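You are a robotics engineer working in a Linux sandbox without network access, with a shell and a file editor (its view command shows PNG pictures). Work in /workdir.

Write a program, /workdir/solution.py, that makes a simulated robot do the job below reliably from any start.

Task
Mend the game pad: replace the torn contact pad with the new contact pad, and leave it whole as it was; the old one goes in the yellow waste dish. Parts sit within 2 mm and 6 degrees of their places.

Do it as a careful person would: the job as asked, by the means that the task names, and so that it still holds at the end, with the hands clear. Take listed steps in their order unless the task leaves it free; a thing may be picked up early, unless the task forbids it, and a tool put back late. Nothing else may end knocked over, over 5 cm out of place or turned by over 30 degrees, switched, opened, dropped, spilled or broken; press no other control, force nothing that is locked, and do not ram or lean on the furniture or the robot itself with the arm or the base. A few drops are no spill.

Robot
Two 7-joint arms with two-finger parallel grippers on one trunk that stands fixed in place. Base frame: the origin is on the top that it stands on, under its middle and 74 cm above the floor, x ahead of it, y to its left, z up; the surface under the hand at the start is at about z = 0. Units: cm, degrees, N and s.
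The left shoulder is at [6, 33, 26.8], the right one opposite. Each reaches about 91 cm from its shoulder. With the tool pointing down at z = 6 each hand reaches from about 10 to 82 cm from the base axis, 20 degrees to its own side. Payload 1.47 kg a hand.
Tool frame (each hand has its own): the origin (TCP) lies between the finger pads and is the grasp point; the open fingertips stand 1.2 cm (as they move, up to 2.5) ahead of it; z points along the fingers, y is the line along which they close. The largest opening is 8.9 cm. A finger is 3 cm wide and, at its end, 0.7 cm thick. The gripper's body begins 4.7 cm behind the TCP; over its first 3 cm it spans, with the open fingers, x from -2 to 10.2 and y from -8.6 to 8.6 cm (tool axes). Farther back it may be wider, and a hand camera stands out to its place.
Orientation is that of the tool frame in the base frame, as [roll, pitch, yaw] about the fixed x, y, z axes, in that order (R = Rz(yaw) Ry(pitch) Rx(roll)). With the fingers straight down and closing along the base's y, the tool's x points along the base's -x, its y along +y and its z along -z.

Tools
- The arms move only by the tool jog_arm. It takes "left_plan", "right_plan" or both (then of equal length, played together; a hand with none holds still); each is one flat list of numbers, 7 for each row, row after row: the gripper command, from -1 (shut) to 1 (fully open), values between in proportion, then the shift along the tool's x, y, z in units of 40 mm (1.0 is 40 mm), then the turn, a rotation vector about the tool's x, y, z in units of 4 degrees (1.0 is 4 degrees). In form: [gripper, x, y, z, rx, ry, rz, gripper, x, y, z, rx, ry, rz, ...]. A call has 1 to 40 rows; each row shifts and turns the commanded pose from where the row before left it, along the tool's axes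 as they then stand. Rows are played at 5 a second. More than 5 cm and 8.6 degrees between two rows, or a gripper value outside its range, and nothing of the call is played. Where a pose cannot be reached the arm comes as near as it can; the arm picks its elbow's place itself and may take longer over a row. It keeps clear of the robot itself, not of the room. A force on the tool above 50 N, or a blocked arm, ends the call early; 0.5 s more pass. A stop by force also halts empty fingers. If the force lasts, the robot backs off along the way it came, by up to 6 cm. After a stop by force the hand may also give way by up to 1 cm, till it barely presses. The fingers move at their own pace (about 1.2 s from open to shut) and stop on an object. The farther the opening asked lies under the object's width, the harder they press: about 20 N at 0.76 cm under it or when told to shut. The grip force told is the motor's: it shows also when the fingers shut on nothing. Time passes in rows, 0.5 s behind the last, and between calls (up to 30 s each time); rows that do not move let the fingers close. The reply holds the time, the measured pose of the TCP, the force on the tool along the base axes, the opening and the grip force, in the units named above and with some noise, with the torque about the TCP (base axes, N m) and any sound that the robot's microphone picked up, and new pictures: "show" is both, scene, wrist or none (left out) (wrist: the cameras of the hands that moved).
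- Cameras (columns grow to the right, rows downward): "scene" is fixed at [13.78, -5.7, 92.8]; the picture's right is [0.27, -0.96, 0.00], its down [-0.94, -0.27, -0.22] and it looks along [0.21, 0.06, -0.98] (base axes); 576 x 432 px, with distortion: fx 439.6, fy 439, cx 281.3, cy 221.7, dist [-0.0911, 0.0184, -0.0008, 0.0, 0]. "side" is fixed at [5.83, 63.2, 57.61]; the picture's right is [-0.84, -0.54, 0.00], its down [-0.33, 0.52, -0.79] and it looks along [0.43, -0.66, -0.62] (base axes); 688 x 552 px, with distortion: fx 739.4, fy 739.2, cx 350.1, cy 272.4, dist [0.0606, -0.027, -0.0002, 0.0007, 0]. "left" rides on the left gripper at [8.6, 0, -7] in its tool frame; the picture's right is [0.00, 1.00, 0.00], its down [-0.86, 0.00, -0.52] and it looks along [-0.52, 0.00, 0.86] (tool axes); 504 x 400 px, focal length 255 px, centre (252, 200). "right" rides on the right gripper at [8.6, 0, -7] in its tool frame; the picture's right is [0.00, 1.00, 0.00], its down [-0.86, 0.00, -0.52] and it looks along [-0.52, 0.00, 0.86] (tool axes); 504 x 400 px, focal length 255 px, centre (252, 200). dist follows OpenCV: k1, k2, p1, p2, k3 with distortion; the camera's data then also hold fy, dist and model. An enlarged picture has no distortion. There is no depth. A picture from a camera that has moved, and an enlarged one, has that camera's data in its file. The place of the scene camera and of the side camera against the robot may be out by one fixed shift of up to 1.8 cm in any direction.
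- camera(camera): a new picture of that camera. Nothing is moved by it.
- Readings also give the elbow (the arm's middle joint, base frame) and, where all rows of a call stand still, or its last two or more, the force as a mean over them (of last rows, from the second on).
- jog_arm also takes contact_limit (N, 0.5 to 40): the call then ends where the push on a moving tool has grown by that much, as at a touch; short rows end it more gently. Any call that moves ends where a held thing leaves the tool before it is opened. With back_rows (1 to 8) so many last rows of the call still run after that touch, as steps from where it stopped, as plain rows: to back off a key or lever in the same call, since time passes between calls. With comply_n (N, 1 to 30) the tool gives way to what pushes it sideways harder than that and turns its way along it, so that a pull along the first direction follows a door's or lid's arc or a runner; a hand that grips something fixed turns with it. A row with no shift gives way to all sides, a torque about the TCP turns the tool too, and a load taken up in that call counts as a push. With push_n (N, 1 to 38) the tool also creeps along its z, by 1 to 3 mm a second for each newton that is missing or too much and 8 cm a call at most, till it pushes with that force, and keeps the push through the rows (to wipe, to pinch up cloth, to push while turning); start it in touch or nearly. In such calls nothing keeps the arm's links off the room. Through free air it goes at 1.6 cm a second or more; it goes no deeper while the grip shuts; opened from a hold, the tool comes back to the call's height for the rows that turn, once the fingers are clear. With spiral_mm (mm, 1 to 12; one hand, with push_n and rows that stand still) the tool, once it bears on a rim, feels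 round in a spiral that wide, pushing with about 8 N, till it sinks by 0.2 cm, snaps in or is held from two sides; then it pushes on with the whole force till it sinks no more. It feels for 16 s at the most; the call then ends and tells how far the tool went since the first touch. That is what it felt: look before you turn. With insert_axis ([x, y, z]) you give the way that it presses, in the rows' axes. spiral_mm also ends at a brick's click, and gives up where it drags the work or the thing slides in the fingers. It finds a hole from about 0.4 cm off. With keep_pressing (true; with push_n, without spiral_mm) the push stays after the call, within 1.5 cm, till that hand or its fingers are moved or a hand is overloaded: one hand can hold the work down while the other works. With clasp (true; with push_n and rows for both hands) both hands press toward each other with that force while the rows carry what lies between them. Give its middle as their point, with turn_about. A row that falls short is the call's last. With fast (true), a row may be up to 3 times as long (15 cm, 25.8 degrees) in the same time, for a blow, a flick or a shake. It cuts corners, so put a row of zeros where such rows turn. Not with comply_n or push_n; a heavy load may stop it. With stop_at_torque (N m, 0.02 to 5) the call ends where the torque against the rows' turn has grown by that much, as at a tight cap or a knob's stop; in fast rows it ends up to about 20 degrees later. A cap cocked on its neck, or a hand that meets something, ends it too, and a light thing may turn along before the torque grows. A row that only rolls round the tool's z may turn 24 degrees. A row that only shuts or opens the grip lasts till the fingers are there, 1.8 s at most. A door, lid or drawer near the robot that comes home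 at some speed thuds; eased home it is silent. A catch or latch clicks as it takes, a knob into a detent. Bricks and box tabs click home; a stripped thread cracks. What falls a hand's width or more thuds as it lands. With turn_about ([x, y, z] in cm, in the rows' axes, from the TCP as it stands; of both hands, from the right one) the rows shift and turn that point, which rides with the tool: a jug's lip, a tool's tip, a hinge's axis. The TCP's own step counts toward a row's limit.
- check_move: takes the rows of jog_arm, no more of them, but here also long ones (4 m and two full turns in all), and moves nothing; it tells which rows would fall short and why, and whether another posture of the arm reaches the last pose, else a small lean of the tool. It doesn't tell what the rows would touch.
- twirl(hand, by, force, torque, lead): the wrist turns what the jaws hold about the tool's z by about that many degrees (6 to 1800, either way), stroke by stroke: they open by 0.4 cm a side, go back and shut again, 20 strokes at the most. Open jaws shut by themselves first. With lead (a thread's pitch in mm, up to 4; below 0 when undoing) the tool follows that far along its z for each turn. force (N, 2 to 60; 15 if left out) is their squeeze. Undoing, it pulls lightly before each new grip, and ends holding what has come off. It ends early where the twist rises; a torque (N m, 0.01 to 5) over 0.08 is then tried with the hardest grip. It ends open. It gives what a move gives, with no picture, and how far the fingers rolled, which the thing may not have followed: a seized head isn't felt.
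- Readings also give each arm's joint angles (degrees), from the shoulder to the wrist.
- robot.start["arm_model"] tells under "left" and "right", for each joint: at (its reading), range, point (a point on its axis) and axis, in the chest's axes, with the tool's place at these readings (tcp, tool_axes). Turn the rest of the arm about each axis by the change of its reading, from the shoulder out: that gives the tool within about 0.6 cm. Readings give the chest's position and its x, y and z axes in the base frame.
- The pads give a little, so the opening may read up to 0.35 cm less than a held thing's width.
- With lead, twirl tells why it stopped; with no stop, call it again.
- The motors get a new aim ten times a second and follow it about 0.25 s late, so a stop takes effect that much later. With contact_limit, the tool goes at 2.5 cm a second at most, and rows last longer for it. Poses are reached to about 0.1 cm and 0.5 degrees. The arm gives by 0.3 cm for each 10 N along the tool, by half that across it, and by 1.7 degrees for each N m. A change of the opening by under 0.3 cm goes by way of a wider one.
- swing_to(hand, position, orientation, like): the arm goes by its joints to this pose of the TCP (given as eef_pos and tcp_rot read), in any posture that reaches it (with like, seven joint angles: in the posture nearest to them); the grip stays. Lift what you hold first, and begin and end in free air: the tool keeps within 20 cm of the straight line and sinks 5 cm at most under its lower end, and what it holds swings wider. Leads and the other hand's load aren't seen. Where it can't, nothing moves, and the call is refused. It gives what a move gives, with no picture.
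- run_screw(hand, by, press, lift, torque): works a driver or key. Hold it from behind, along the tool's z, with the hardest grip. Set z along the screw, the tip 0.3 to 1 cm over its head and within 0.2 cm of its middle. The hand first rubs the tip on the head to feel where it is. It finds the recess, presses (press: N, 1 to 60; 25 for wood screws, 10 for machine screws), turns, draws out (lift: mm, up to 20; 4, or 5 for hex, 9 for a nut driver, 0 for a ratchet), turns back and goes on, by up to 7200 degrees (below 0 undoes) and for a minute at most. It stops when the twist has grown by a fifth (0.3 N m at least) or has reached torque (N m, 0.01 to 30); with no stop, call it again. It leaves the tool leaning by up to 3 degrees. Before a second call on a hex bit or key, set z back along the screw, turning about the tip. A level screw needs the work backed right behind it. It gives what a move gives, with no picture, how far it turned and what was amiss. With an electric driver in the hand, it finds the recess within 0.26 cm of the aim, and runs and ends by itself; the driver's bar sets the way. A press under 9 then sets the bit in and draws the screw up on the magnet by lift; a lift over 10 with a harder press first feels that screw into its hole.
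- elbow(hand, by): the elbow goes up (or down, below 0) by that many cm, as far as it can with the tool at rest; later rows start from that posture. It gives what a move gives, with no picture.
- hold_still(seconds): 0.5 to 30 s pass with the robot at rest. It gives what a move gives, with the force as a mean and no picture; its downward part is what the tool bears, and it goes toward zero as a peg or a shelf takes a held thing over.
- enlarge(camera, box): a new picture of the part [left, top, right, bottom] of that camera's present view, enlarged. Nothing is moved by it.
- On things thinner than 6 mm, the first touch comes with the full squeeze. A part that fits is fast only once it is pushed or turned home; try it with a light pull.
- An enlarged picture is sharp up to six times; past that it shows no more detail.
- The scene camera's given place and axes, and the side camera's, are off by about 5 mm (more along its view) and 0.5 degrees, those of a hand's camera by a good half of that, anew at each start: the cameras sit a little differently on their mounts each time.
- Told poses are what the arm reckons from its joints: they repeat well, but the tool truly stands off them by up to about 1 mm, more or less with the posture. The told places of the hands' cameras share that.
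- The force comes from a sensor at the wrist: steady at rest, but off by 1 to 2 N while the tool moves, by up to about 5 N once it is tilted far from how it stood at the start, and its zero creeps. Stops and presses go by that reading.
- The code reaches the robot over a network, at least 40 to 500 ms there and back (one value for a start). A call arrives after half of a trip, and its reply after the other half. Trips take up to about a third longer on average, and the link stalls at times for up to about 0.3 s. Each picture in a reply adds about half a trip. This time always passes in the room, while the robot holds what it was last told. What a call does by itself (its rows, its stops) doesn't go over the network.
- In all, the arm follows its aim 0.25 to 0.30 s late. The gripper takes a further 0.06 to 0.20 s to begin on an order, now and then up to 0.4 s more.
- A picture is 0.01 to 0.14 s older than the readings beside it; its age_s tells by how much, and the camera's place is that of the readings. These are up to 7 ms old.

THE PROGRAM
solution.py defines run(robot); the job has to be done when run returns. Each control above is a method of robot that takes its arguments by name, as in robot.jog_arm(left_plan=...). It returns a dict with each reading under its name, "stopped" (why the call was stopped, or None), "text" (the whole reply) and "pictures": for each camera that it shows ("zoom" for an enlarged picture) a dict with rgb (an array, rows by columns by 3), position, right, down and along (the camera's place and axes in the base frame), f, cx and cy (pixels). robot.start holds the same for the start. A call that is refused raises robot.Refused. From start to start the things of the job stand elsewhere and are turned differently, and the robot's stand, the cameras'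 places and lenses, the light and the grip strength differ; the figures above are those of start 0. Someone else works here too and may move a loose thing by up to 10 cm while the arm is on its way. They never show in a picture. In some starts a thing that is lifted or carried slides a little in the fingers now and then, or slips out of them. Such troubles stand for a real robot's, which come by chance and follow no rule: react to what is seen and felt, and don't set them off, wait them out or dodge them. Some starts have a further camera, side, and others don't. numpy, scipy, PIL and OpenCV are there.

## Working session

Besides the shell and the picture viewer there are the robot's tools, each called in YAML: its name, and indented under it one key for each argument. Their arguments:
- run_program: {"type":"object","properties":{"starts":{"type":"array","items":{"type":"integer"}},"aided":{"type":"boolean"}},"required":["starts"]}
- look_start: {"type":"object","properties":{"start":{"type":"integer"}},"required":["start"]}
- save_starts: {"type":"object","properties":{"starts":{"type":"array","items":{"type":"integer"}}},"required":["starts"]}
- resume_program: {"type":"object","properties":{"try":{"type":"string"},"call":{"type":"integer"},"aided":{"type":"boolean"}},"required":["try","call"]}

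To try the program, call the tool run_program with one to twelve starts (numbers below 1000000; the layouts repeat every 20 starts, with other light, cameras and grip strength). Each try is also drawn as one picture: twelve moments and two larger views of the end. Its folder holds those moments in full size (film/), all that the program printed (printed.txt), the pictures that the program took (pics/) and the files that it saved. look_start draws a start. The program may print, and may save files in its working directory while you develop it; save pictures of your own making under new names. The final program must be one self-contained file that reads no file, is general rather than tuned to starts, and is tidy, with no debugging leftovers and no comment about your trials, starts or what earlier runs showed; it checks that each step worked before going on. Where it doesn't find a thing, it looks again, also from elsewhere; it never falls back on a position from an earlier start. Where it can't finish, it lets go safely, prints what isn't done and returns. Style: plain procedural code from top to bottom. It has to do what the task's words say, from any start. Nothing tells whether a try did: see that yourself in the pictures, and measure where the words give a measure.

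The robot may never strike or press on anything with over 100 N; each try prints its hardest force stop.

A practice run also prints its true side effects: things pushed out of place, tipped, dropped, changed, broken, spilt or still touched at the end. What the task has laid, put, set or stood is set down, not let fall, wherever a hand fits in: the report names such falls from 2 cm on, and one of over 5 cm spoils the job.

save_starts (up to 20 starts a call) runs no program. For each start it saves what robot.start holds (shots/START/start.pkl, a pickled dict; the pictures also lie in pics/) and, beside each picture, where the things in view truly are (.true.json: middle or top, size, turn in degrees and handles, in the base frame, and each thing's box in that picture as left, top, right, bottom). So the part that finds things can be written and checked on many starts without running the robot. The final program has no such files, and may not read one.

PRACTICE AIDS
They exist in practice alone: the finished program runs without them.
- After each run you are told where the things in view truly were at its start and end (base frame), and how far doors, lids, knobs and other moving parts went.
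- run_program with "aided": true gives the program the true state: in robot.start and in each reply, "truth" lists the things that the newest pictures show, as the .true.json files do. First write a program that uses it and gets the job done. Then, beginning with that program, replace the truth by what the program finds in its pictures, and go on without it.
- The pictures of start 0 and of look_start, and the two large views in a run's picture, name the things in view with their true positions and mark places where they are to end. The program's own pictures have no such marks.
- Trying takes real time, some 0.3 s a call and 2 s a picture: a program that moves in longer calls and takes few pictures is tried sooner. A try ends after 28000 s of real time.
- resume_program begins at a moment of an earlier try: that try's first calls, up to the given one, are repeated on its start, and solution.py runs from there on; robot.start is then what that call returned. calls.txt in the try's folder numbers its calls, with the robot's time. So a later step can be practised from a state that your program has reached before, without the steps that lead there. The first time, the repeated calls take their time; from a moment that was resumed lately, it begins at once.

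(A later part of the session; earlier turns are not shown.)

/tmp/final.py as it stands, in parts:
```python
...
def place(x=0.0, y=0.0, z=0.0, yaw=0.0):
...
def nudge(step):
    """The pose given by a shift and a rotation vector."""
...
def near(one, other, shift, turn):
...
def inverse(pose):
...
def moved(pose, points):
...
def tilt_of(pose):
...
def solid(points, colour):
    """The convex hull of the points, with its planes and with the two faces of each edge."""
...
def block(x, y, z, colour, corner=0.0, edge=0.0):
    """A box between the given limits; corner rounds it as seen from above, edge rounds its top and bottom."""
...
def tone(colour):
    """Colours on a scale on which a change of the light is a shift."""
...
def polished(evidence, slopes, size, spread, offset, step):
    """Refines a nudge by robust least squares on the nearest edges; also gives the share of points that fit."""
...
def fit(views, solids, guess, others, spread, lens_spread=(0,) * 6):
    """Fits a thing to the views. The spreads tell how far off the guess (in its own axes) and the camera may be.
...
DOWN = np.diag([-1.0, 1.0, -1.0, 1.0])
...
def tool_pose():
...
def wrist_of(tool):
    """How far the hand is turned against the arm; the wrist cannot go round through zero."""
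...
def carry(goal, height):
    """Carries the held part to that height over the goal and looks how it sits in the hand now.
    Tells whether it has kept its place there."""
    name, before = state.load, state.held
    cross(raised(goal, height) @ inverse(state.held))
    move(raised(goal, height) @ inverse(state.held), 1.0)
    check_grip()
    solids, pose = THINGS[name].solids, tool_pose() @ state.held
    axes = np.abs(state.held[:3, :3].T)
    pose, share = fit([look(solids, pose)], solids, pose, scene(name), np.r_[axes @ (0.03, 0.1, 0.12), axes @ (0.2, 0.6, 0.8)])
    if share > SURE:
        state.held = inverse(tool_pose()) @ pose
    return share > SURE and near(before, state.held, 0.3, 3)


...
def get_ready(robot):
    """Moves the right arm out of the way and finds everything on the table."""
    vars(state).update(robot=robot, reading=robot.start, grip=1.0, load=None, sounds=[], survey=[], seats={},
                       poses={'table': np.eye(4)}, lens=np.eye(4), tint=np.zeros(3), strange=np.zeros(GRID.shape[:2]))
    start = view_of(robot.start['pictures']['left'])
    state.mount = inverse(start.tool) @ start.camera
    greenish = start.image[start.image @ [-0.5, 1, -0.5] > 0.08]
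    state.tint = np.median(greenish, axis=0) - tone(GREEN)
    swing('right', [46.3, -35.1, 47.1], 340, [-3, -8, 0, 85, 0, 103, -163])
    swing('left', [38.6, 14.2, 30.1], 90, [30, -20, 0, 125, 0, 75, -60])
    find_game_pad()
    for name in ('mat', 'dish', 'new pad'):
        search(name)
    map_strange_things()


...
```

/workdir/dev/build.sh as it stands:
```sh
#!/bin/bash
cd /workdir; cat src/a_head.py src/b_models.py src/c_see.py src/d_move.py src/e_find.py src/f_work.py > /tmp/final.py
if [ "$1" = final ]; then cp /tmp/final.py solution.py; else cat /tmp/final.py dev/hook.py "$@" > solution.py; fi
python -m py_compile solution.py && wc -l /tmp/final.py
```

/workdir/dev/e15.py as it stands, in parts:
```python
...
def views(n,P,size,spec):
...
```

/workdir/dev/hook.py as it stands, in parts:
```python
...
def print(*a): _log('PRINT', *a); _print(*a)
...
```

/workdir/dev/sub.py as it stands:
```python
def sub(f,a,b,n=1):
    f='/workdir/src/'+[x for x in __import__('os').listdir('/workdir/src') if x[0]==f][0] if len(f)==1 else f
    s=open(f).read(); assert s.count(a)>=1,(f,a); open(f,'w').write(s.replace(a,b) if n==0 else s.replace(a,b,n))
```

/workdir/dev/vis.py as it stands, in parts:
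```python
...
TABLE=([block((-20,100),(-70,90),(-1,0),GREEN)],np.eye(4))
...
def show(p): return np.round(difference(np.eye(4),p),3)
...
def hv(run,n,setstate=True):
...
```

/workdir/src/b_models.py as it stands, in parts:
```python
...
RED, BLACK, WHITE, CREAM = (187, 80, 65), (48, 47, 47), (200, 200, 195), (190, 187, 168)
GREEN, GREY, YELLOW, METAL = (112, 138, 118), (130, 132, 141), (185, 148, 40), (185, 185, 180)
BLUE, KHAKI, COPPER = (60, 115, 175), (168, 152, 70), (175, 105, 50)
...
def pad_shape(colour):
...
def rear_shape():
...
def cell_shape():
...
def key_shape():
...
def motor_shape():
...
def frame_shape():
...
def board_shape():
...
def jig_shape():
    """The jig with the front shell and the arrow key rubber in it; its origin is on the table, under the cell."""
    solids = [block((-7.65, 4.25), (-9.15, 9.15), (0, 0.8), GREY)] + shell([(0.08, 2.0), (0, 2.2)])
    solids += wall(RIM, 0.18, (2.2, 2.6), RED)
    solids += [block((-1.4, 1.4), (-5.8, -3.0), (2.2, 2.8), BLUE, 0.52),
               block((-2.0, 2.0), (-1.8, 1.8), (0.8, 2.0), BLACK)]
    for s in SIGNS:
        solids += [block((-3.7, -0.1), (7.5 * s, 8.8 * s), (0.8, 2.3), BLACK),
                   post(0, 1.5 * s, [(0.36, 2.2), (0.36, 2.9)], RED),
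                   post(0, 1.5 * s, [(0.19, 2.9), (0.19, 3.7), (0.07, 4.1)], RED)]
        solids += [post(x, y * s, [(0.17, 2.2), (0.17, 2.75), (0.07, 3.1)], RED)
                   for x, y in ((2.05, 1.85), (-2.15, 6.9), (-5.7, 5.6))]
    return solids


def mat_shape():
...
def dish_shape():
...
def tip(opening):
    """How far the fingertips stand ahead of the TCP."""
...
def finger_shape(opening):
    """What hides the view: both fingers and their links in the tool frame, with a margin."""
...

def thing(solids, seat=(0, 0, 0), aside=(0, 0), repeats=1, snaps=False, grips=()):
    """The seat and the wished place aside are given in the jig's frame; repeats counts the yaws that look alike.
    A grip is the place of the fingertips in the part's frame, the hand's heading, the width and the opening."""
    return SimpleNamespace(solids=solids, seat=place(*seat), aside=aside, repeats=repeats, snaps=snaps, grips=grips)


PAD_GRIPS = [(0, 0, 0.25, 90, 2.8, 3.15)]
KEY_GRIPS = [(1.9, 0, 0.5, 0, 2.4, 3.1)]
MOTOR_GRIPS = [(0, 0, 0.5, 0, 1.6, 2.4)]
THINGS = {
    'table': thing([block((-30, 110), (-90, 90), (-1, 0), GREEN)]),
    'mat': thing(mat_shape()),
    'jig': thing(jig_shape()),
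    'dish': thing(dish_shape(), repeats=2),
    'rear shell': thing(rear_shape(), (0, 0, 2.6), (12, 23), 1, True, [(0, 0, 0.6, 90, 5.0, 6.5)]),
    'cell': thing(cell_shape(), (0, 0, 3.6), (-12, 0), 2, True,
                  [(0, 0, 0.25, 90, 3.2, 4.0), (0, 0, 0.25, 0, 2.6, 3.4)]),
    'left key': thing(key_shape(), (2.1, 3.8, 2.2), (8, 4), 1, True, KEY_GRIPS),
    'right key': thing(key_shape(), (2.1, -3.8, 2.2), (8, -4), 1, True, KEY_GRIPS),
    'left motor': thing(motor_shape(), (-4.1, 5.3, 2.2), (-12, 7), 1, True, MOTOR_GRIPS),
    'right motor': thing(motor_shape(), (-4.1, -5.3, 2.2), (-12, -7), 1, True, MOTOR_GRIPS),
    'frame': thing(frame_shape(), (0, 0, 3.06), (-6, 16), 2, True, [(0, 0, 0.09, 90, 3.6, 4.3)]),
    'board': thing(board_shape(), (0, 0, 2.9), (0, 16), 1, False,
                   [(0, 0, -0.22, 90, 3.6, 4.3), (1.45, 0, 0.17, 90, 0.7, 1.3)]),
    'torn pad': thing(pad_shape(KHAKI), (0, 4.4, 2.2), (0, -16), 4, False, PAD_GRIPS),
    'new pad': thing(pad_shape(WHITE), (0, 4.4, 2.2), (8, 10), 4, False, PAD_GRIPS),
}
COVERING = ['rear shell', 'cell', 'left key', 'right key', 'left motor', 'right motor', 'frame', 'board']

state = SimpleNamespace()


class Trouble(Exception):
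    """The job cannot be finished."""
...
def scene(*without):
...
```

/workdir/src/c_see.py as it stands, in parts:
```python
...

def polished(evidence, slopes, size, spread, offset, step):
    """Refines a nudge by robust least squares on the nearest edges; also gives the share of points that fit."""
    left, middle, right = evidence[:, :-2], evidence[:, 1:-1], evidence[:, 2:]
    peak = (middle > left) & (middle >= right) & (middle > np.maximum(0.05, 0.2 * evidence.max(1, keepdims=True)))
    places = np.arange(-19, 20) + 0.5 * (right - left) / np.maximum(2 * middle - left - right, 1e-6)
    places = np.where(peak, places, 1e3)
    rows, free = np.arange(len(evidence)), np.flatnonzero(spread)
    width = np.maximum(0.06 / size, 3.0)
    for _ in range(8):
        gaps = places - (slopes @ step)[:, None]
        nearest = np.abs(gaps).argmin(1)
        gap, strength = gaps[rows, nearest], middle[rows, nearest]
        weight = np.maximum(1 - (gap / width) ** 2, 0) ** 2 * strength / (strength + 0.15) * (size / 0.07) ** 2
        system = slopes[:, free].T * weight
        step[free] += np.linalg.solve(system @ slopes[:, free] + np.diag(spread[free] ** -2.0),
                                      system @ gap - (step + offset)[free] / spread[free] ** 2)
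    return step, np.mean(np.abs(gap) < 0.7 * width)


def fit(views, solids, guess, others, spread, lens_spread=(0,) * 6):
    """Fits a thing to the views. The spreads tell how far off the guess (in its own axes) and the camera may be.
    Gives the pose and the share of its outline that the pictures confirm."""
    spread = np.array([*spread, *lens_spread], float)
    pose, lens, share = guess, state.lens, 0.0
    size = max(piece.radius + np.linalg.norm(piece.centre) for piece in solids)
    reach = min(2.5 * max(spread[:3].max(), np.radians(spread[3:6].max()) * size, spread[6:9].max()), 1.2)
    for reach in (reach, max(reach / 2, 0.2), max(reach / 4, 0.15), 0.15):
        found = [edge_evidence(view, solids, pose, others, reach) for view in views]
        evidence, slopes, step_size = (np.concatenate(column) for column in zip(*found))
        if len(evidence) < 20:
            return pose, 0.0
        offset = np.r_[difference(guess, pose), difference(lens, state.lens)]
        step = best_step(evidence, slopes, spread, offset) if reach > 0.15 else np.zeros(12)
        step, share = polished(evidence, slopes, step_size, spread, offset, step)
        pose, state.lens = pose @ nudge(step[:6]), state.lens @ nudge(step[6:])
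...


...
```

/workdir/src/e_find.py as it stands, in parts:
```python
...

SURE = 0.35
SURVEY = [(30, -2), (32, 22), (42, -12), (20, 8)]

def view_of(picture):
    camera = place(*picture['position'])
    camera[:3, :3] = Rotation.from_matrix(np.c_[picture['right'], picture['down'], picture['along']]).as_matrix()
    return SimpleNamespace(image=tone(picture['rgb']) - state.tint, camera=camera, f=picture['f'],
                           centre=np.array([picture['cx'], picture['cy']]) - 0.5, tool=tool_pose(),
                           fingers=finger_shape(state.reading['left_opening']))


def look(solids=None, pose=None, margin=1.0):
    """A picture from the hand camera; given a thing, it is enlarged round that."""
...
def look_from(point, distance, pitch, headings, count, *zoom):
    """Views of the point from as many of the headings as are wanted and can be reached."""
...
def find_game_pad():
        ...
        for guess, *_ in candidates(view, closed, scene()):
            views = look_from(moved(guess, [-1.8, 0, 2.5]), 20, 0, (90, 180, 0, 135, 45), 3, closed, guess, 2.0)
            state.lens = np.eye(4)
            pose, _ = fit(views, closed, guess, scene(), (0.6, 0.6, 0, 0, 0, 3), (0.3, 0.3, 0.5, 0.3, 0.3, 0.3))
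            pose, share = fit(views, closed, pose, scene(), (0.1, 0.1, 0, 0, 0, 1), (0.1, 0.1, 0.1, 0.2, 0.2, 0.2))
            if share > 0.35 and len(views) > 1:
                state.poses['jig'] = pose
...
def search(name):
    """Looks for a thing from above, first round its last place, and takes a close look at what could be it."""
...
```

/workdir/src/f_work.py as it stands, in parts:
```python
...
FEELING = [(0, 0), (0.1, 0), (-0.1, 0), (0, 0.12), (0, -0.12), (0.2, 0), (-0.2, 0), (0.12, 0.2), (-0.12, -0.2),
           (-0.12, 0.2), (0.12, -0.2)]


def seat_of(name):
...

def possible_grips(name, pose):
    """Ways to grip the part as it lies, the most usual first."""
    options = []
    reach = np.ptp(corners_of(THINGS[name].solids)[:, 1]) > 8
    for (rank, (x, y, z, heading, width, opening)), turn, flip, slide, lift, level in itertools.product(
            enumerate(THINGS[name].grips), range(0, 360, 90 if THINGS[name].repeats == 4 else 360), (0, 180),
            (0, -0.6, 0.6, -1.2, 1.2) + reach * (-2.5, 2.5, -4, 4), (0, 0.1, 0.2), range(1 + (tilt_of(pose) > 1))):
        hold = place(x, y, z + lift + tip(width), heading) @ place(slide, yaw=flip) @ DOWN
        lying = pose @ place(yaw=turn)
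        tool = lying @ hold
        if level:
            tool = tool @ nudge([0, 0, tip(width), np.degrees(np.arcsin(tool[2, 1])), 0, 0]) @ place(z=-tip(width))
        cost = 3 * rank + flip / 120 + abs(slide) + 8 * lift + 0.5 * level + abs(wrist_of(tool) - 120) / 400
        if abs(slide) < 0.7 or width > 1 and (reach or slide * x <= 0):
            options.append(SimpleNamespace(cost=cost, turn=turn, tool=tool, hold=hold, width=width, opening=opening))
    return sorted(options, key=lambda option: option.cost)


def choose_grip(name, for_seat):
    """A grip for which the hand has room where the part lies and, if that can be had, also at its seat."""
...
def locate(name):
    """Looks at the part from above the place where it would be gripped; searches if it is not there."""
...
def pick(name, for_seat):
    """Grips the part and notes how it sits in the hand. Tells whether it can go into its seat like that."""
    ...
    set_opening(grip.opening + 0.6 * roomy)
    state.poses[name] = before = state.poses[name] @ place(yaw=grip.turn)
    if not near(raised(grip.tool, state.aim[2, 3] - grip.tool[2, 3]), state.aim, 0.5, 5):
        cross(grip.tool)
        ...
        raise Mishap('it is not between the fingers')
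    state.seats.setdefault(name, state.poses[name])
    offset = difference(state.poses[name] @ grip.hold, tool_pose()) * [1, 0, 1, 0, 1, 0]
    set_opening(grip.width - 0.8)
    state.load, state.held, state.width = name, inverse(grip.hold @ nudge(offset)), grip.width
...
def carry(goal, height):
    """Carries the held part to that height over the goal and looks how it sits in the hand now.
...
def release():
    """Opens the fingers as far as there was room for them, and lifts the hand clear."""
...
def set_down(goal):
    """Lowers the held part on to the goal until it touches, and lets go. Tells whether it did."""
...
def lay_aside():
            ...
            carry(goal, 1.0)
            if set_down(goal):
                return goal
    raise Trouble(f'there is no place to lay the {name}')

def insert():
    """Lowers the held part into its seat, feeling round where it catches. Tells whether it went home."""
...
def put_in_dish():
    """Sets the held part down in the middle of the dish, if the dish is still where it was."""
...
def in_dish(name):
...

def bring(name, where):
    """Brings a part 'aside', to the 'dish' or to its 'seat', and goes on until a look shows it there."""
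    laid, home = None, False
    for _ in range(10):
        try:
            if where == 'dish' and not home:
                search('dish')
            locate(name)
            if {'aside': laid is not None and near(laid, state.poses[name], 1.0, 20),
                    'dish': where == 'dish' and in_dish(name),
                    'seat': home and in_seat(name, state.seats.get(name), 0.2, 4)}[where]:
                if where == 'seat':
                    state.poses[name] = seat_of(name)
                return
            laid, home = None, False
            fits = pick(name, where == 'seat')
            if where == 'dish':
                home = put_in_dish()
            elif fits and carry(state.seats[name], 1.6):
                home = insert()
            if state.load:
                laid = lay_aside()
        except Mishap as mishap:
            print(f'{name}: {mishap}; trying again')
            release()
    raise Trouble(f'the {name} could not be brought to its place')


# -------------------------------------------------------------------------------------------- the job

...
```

View /workdir/pics/m.png

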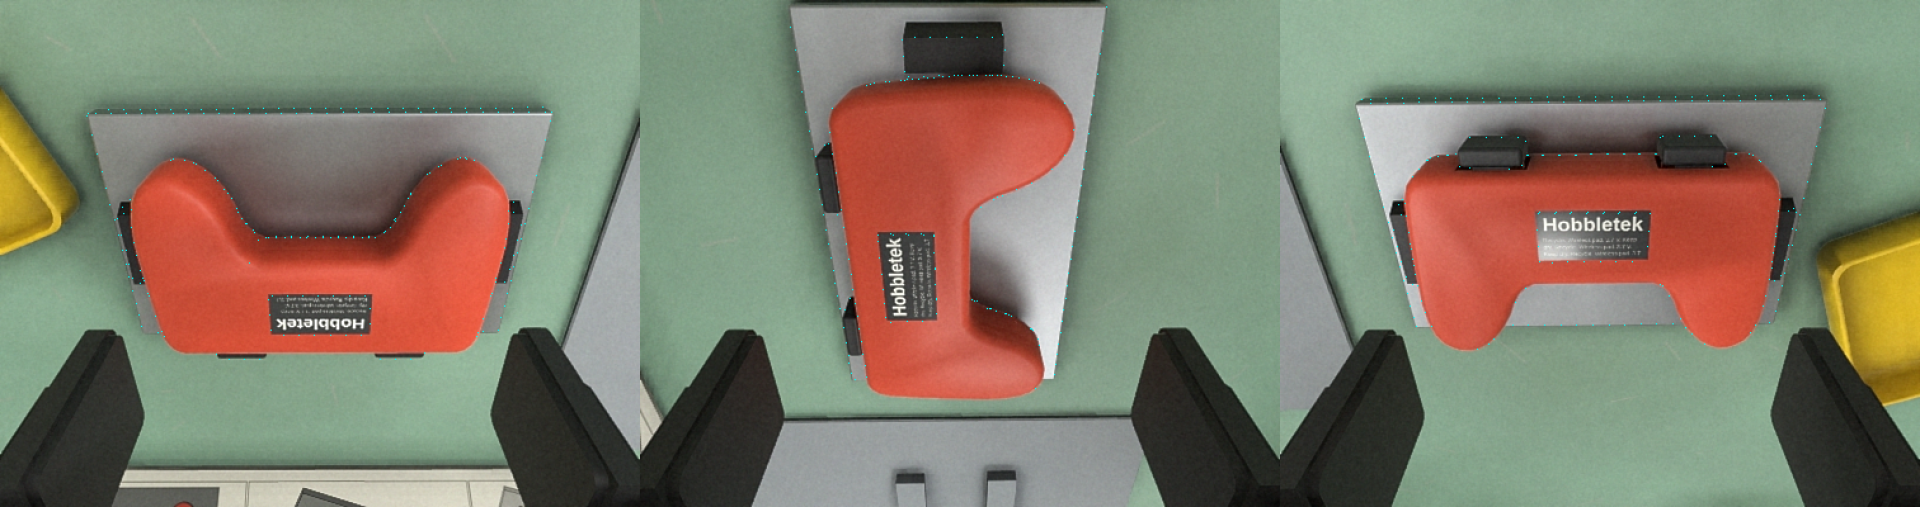

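```bash
cd /workdir && cat > /tmp/e.py <<'E'
exec(open('/workdir/dev/sub.py').read())
sub('b','block((-7.65, 4.25), (-9.15, 9.15), (0, 0.8), GREY)','block((-7.65, 4.26), (-9.72, 9.72), (0, 0.78), GREY)')
sub('b','block((-3.7, -0.1), (7.5 * s, 8.8 * s), (0.8, 2.3), BLACK)','block((-3.73, -0.1), (7.5 * s, 8.8 * s), (0.7, 2.3), BLACK)')
sub('b','(-1.8, 1.8), (0.8, 2.0), BLACK)','(-1.8, 1.8), (0.7, 2.0), BLACK)')
sub('c','def polished(evidence, slopes, size, spread, offset, step):','def polished(evidence, slopes, size, spread, offset, step, tolerance):')
sub('c','np.maximum(0.06 / size, 3.0)','np.maximum(tolerance / size, 3.0)')
sub('c','polished(evidence, slopes, step_size, spread, offset, step)','polished(evidence, slopes, step_size, spread, offset, step, 0.05 + 0.008 * size)')
E
python /tmp/e.py; cat > /tmp/t.py <<'E'
exec(open('/workdir/dev/vis.py').read())
closed = THINGS['jig'].solids + [solid(moved(THINGS[name].seat, piece.corners), piece.colour) for name in ('rear shell', 'left key', 'right key') for piece in THINGS[name].solids]
A=[hv('018*',n) for n in range(1,24)]
for V in (A[1:4],A[:4]):
    state.lens=np.eye(4)
    p,s=fit(V,closed,place(27.1,5.7),[TABLE],(0.6, 0.6, 0, 0, 0, 3), (0.3, 0.3, 0.5, 0.3, 0.3, 0.3))
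    p,s=fit(V,closed,p,[TABLE],(0.1, 0.1, 0, 0, 0, 1), (0.1, 0.1, 0.1, 0.2, 0.2, 0.2)); print(show(p),show(state.lens),s)
    for W in ([A[0],A[4],A[5]],A[4:6],A[:1]):
      for y in (0,180): p,s=fit(W,THINGS['mat'].solids,place(27.5,29,0,y),scene('mat'),(.6,.6,0,0,0,7)); print('  ',show(p),s)
    for W in ([A[0],A[13],A[14]],A[13:15],A[:1]):
      for y in (-56,34): p,s=fit(W,THINGS['dish'].solids,place(29.5,-15,0,y),scene('dish'),(.6,.6,0,0,0,7)); print('  ',show(p),s)
E
python /tmp/t.py
```

```text
[26.97   6.003  0.     0.     0.     0.063] [ 0.032  0.114 -0.412 -0.097 -0.046 -0.03 ] 0.8100303951367781
   [27.184 29.392  0.     0.     0.    -0.044] 0.7187230371009491
   [ 27.164  29.391   0.      0.      0.    179.934] 0.6030795551753636
   [27.184 29.4    0.     0.     0.    -0.074] 0.7516462841015993
   [ 27.164  29.403   0.      0.      0.    179.898] 0.6145251396648045
   [27.529 29.338  0.     0.     0.     0.136] 0.7789473684210526
   [  27.534   29.355    0.      -0.      -0.    -179.921] 0.6881720430107527
   [ 29.285 -15.119   0.      0.      0.    -56.609] 0.6195244055068836
   [ 30.43  -15.279   0.      0.      0.     33.628] 0.34405940594059403
   [ 29.298 -15.113   0.      0.      0.    -56.615] 0.6876832844574781
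   [ 29.451 -13.812   0.      0.      0.     33.652] 0.32294617563739375
   [ 29.043 -14.925   0.      0.      0.    -56.36 ] 0.591304347826087
   [ 30.422 -15.226   0.      0.      0.     34.039] 0.42857142857142855
[26.97   6.001  0.     0.     0.     0.037] [ 0.056  0.03  -0.417 -0.335 -0.107 -0.017] 0.8236009732360098
   [27.153 29.437  0.     0.     0.    -0.132] 0.7953568357695615
   [ 27.134  29.445   0.      0.      0.    179.879] 0.6320754716981132
   [27.153 29.43   0.     0.     0.    -0.145] 0.812206572769953
   [ 27.134  29.43    0.      0.      0.    179.856] 0.6682242990654206
   [26.863 29.481  0.     0.     0.     0.124] 0.8571428571428571
   [  27.506   29.507    0.      -0.      -0.    -179.917] 0.6804123711340206
   [ 29.304 -15.108   0.      0.      0.    -56.644] 0.6586599241466498
   [ 30.423 -15.289   0.      0.      0.     33.529] 0.3034825870646766
   [ 29.305 -15.106   0.      0.      0.    -56.714] 0.7183308494783904
   [ 29.443 -13.811   0.      0.      0.     33.686] 0.33099579242636745
   [ 29.049 -14.817   0.      0.      0.    -56.391] 0.5862068965517241
   [ 30.454 -15.094   0.      0.      0.     34.071] 0.43333333333333335
```

```bash
cd /workdir && cat > /tmp/e.py <<'E'
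exec(open('/workdir/dev/sub.py').read())
sub('e','SURE = 0.35','SURE = 0.45')
sub('e','''def view_of(picture):
    camera = place(*picture['position'])
    camera[:3, :3] = Rotation.from_matrix(np.c_[picture['right'], picture['down'], picture['along']]).as_matrix()
    return SimpleNamespace(image=tone(picture['rgb']) - state.tint, camera=camera, f=picture['f'],
                           centre=np.array([picture['cx'], picture['cy']]) - 0.5, tool=tool_pose(),
                           fingers=finger_shape(state.reading['left_opening']))
''','''def pose_of(picture):
    camera = place(*picture['position'])
    camera[:3, :3] = Rotation.from_matrix(np.c_[picture['right'], picture['down'], picture['along']]).as_matrix()
    return camera


def view_of(picture):
    return SimpleNamespace(image=tone(picture['rgb']) - state.tint, camera=pose_of(picture), f=picture['f'],
                           centre=np.array([picture['cx'], picture['cy']]) - 0.5,
                           tool=pose_of(picture) @ inverse(state.mount),
                           fingers=finger_shape(state.reading['left_opening']))
''')
sub('e','''            views = look_from(moved(guess, [-1.8, 0, 2.5]), 20, 0, (90, 180, 0, 135, 45), 3, closed, guess, 2.0)
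''','''            views = look_from(moved(guess, [-1.8, 0, 2.5]), 20, 0, (90, 180, 0, 135, 45), 3, closed, guess, 2.0)
            views.append(view)
''')
sub('e','share > 0.35 and len(views) > 1','share > SURE and len(views) > 2')
sub('f','''    start = view_of(robot.start['pictures']['left'])
    state.mount = inverse(start.tool) @ start.camera
    greenish = start.image[start.image @ [-0.5, 1, -0.5] > 0.08]
''','''    state.mount = inverse(tool_pose()) @ pose_of(robot.start['pictures']['left'])
    image = tone(robot.start['pictures']['left']['rgb'])
    greenish = image[image @ [-0.5, 1, -0.5] > 0.08]
''')
sub('f','''    solids, pose = THINGS[name].solids, tool_pose() @ state.held
    axes = np.abs(state.held[:3, :3].T)
    pose, share = fit([look(solids, pose)], solids, pose, scene(name), np.r_[axes @ (0.03, 0.1, 0.12), axes @ (0.2, 0.6, 0.8)])
    if share > SURE:
        state.held = inverse(tool_pose()) @ pose
''','''    solids, axes = THINGS[name].solids, np.abs(state.held[:3, :3].T)
    view = look(solids, tool_pose() @ state.held)
    spread = np.r_[axes @ (0.03, 0.1, 0.12), axes @ (0.2, 0.6, 0.8)]
    pose, share = fit([view], solids, view.tool @ state.held, scene(name), spread)
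    if share > SURE:
        state.held = inverse(view.tool) @ pose
''')
E
python /tmp/e.py; dev/build.sh
```

```text
1060 /tmp/final.py
```

run_program:
  starts: [10]
  aided: true

```text
start 10: the program crashed; ended at 59 s after 35 calls; force stops 0; side effects: none; picture: runs/019_start10/film.png
truly, at the start (base frame, cm): new contact pad middle [36.0, 6.0, 0.3], turned 80.0 degrees; game pad front shell middle [25.2, 6.0, 2.9], turned -90.0 degrees; shoulder key middle [29.1, 9.8, 3.1], turned -90.0 degrees; shoulder key middle [29.1, 2.2, 3.1], turned -90.0 degrees; game pad rear shell middle [25.2, 6.0, 3.7], turned -90.0 degrees; yellow waste dish top [29.2, -15.0, 0.4], turned -56.0 degrees; game pad leaflet middle [53.6, 6.0, 13.3], turned -90.0 degrees; waste dish middle [29.2, -15.0, 1.2], turned -56.0 degrees; parts mat middle [27.2, 29.5, 0.6], turned -90.0 degrees
truly, at the end (base frame, cm): new contact pad middle [36.0, 6.0, 0.3], turned 80.0 degrees; game pad front shell middle [25.2, 6.0, 2.9], turned -90.0 degrees; shoulder key middle [29.1, 9.8, 3.1], turned -90.0 degrees; shoulder key middle [29.1, 2.2, 3.1], turned -90.0 degrees; game pad rear shell middle [25.2, 6.0, 3.7], turned -90.0 degrees; yellow waste dish top [29.2, -15.0, 0.4], turned -56.0 degrees; parts mat middle [27.2, 29.5, 0.6], turned -90.0 degrees; game pad leaflet middle [53.6, 6.0, 13.3], turned -90.0 degrees
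Traceback (most recent call last):
  File "solution.py", line 1124, in run
    try: _run(_Robot(robot))
         ~~~~^^^^^^^^^^^^^^^
  File "solution.py", line 1052, in run
    bring(*steps[0])
    ~~~~~^^^^^^^^^^^
  File "solution.py", line 1114, in g
    r = f(*a, **k)
  File "solution.py", line 1005, in bring
    locate(name)
    ~~~~~~^^^^^^
  File "solution.py", line 840, in locate
    grip = choose_grip(name, False)
  File "solution.py", line 821, in choose_grip
    options = possible_grips(name, seat_of(name) if seated else state.poses[name])
  File "solution.py", line 806, in possible_grips
    (0, -0.6, 0.6, -1.2, 1.2) + reach * (-2.5, 2.5, -4, 4), (0, 0.1, 0.2), range(1 + (tilt_of(pose) > 1))):
                                ~~~~~~^~~~~~~~~~~~~~~~~~~~
TypeError: can't multiply sequence by non-int of type 'numpy.bool'
```

```bash
cd /workdir && cat > /tmp/e.py <<'E'
exec(open('/workdir/dev/sub.py').read())
s=open('/workdir/src/b_models.py').read()
a=s.index('def thing('); b=s.index('COVERING =')
s=s[:a]+'''def thing(solids, seat=(0, 0, 0), aside=(0, 0), repeats=1, snaps=False, grips=()):
    """The seat and the wished place aside are given in the jig's frame; repeats counts the yaws that look alike."""
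    return SimpleNamespace(solids=solids, seat=place(*seat), aside=aside, repeats=repeats, snaps=snaps, grips=grips)


def grip_at(x, z, heading, width, opening, slides=(0, -0.6, 0.6, -1.2, 1.2)):
    """Where the fingertips go in the part's frame, and by how much they may be shifted along the part."""
    return SimpleNamespace(x=x, z=z, heading=heading, width=width, opening=opening, slides=slides)


SHORT, LONG = (0, -0.6, 0.6), (0, -1.2, 1.2, -2.5, 2.5, -4, 4)
PAD_GRIPS = [grip_at(0, 0.25, 90, 2.8, 3.15)]
KEY_GRIPS = [grip_at(1.9, 0.5, 0, 2.4, 3.1, (0, -0.6, -1.2, -2.0))]
MOTOR_GRIPS = [grip_at(0, 0.5, 0, 1.6, 2.4)]
THINGS = {
    'table': thing([block((-30, 110), (-90, 90), (-1, 0), GREEN)]),
    'mat': thing(mat_shape()),
    'jig': thing(jig_shape()),
    'dish': thing(dish_shape(), repeats=2),
    'rear shell': thing(rear_shape(), (0, 0, 2.6), (12, 23), 1, True, [grip_at(0, 0.6, 90, 5.0, 6.5, SHORT)]),
    'cell': thing(cell_shape(), (0, 0, 3.6), (-12, 0), 2, True,
                  [grip_at(0, 0.25, 90, 3.2, 4.0), grip_at(0, 0.25, 0, 2.6, 3.4)]),
    'left key': thing(key_shape(), (2.1, 3.8, 2.2), (8, 4), 1, True, KEY_GRIPS),
    'right key': thing(key_shape(), (2.1, -3.8, 2.2), (8, -4), 1, True, KEY_GRIPS),
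    'left motor': thing(motor_shape(), (-4.1, 5.3, 2.2), (-12, 7), 1, True, MOTOR_GRIPS),
    'right motor': thing(motor_shape(), (-4.1, -5.3, 2.2), (-12, -7), 1, True, MOTOR_GRIPS),
    'frame': thing(frame_shape(), (0, 0, 3.06), (-6, 16), 2, True, [grip_at(0, 0.09, 90, 3.6, 4.3, LONG)]),
    'board': thing(board_shape(), (0, 0, 2.9), (0, 16), 1, False,
                   [grip_at(0, -0.22, 90, 3.6, 4.3, LONG), grip_at(1.45, 0.17, 90, 0.7, 1.3, SHORT)]),
    'torn pad': thing(pad_shape(KHAKI), (0, 4.4, 2.2), (0, -16), 4, False, PAD_GRIPS),
    'new pad': thing(pad_shape(WHITE), (0, 4.4, 2.2), (8, 10), 4, False, PAD_GRIPS),
}
'''+s[b:]
open('/workdir/src/b_models.py','w').write(s)
s=open('/workdir/src/f_work.py').read()
a=s.index('def possible_grips('); b=s.index('def choose_grip')
s=s[:a]+'''def possible_grips(name, pose):
    """Ways to grip the part as it lies, the most usual first."""
    options = []
    turns = (0, 90, 180, 270) if THINGS[name].repeats == 4 else (0,)
    for rank, grip in enumerate(THINGS[name].grips):
        for turn, flip, slide, lift, level in itertools.product(turns, (0, 180), grip.slides, (0, 0.1, 0.2),
                                                                range(2 if tilt_of(pose) > 1 else 1)):
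            ahead = tip(grip.width)
            hold = place(grip.x, 0, grip.z + lift + ahead, grip.heading) @ place(slide, yaw=flip) @ DOWN
            tool = pose @ place(yaw=turn) @ hold
            tool = tool @ nudge([0, 0, ahead, level * np.degrees(np.arcsin(tool[2, 1])), 0, 0]) @ place(z=-ahead)
            cost = 3 * rank + flip / 120 + abs(slide) + 8 * lift + 0.5 * level + abs(wrist_of(tool) - 120) / 400
            options.append(SimpleNamespace(cost=cost, turn=turn, tool=tool, hold=hold, **vars(grip)))
    return sorted(options, key=lambda option: option.cost)


'''+s[b:]
a=s.index('def bring('); b=s.index('# -------------------------------------------------------------------------------------------- the job')
s=s[:a]+'''def bring(name, where):
    """Brings a part 'aside', to the 'dish' or to its 'seat', and goes on until a look shows it there."""
    arrived = False
    for _ in range(10):
        try:
            if where == 'dish' and not arrived:
                search('dish')
            expected = state.poses[name]
            locate(name)
            if where == 'dish' and in_dish(name) or arrived and near(expected, state.poses[name], *LEEWAY[where]):
                return
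            arrived = False
            fits = pick(name, where == 'seat')
            if where == 'dish':
                arrived = put_in_dish()
            elif fits and carry(state.seats[name], 1.6):
                arrived = insert()
            if state.load:
                lay_aside()
                arrived = where == 'aside'
        except Mishap as mishap:
            print(f'{name}: {mishap}; trying again')
            release()
    raise Trouble(f'the {name} could not be brought to its place')


'''+s[b:]
open('/workdir/src/f_work.py','w').write(s)
sub('f','''           (-0.12, 0.2), (0.12, -0.2)]
''','''           (-0.12, 0.2), (0.12, -0.2)]
LEEWAY = {'aside': (1.0, 20), 'dish': (0, 0), 'seat': (0.2, 4)}
''')
sub('f','''    state.poses[name] = before = state.poses[name] @ place(yaw=grip.turn)
''','''    before = state.poses[name]
''')
sub('f','''    state.seats.setdefault(name, state.poses[name])
''','''    state.seats.setdefault(name, state.poses[name])
    state.poses[name] = state.poses[name] @ place(yaw=grip.turn)
''')
sub('f','''            if set_down(goal):
                return goal
''','''            if set_down(goal):
                return
''')
E
python /tmp/e.py; dev/build.sh
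```

```text
1063 /tmp/final.py
```

run_program:
  starts: [10]
  aided: true

```text
start 10: the program ran to its end; ended at 565 s after 441 calls; force stops 0; side effects: none; picture: runs/020_start10/film.png
truly, at the start (base frame, cm): new contact pad middle [36.0, 6.0, 0.3], turned 80.0 degrees; game pad front shell middle [25.2, 6.0, 2.9], turned -90.0 degrees; shoulder key middle [29.1, 9.8, 3.1], turned -90.0 degrees; shoulder key middle [29.1, 2.2, 3.1], turned -90.0 degrees; game pad rear shell middle [25.2, 6.0, 3.7], turned -90.0 degrees; yellow waste dish top [29.2, -15.0, 0.4], turned -56.0 degrees; game pad leaflet middle [53.6, 6.0, 13.3], turned -90.0 degrees; waste dish middle [29.2, -15.0, 1.2], turned -56.0 degrees; parts mat middle [27.2, 29.5, 0.6], turned -90.0 degrees
truly, at the end (base frame, cm): new contact pad middle [27.0, 10.4, 2.5], turned 89.0 degrees; arrow key rubber middle [27.0, 1.6, 2.5], turned -90.0 degrees; game pad front shell middle [25.2, 6.0, 2.9], turned -90.0 degrees; shoulder key middle [29.1, 9.8, 3.1], turned -90.0 degrees; shoulder key middle [29.1, 2.2, 3.1], turned -90.0 degrees; game pad rear shell middle [25.2, 6.0, 3.7], turned -90.0 degrees; torn contact pad middle [29.4, -15.0, 0.7], turned -147.0 degrees; yellow waste dish top [29.2, -15.0, 0.4], turned -56.0 degrees; game pad leaflet middle [52.4, 6.5, 13.3], turned -98.0 degrees; waste dish middle [29.2, -15.0, 1.2], turned -56.0 degrees; parts mat middle [27.2, 29.5, 0.6], turned -90.0 degrees
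The new contact pad is in, the game pad is closed and the torn pad lies in the dish.
```

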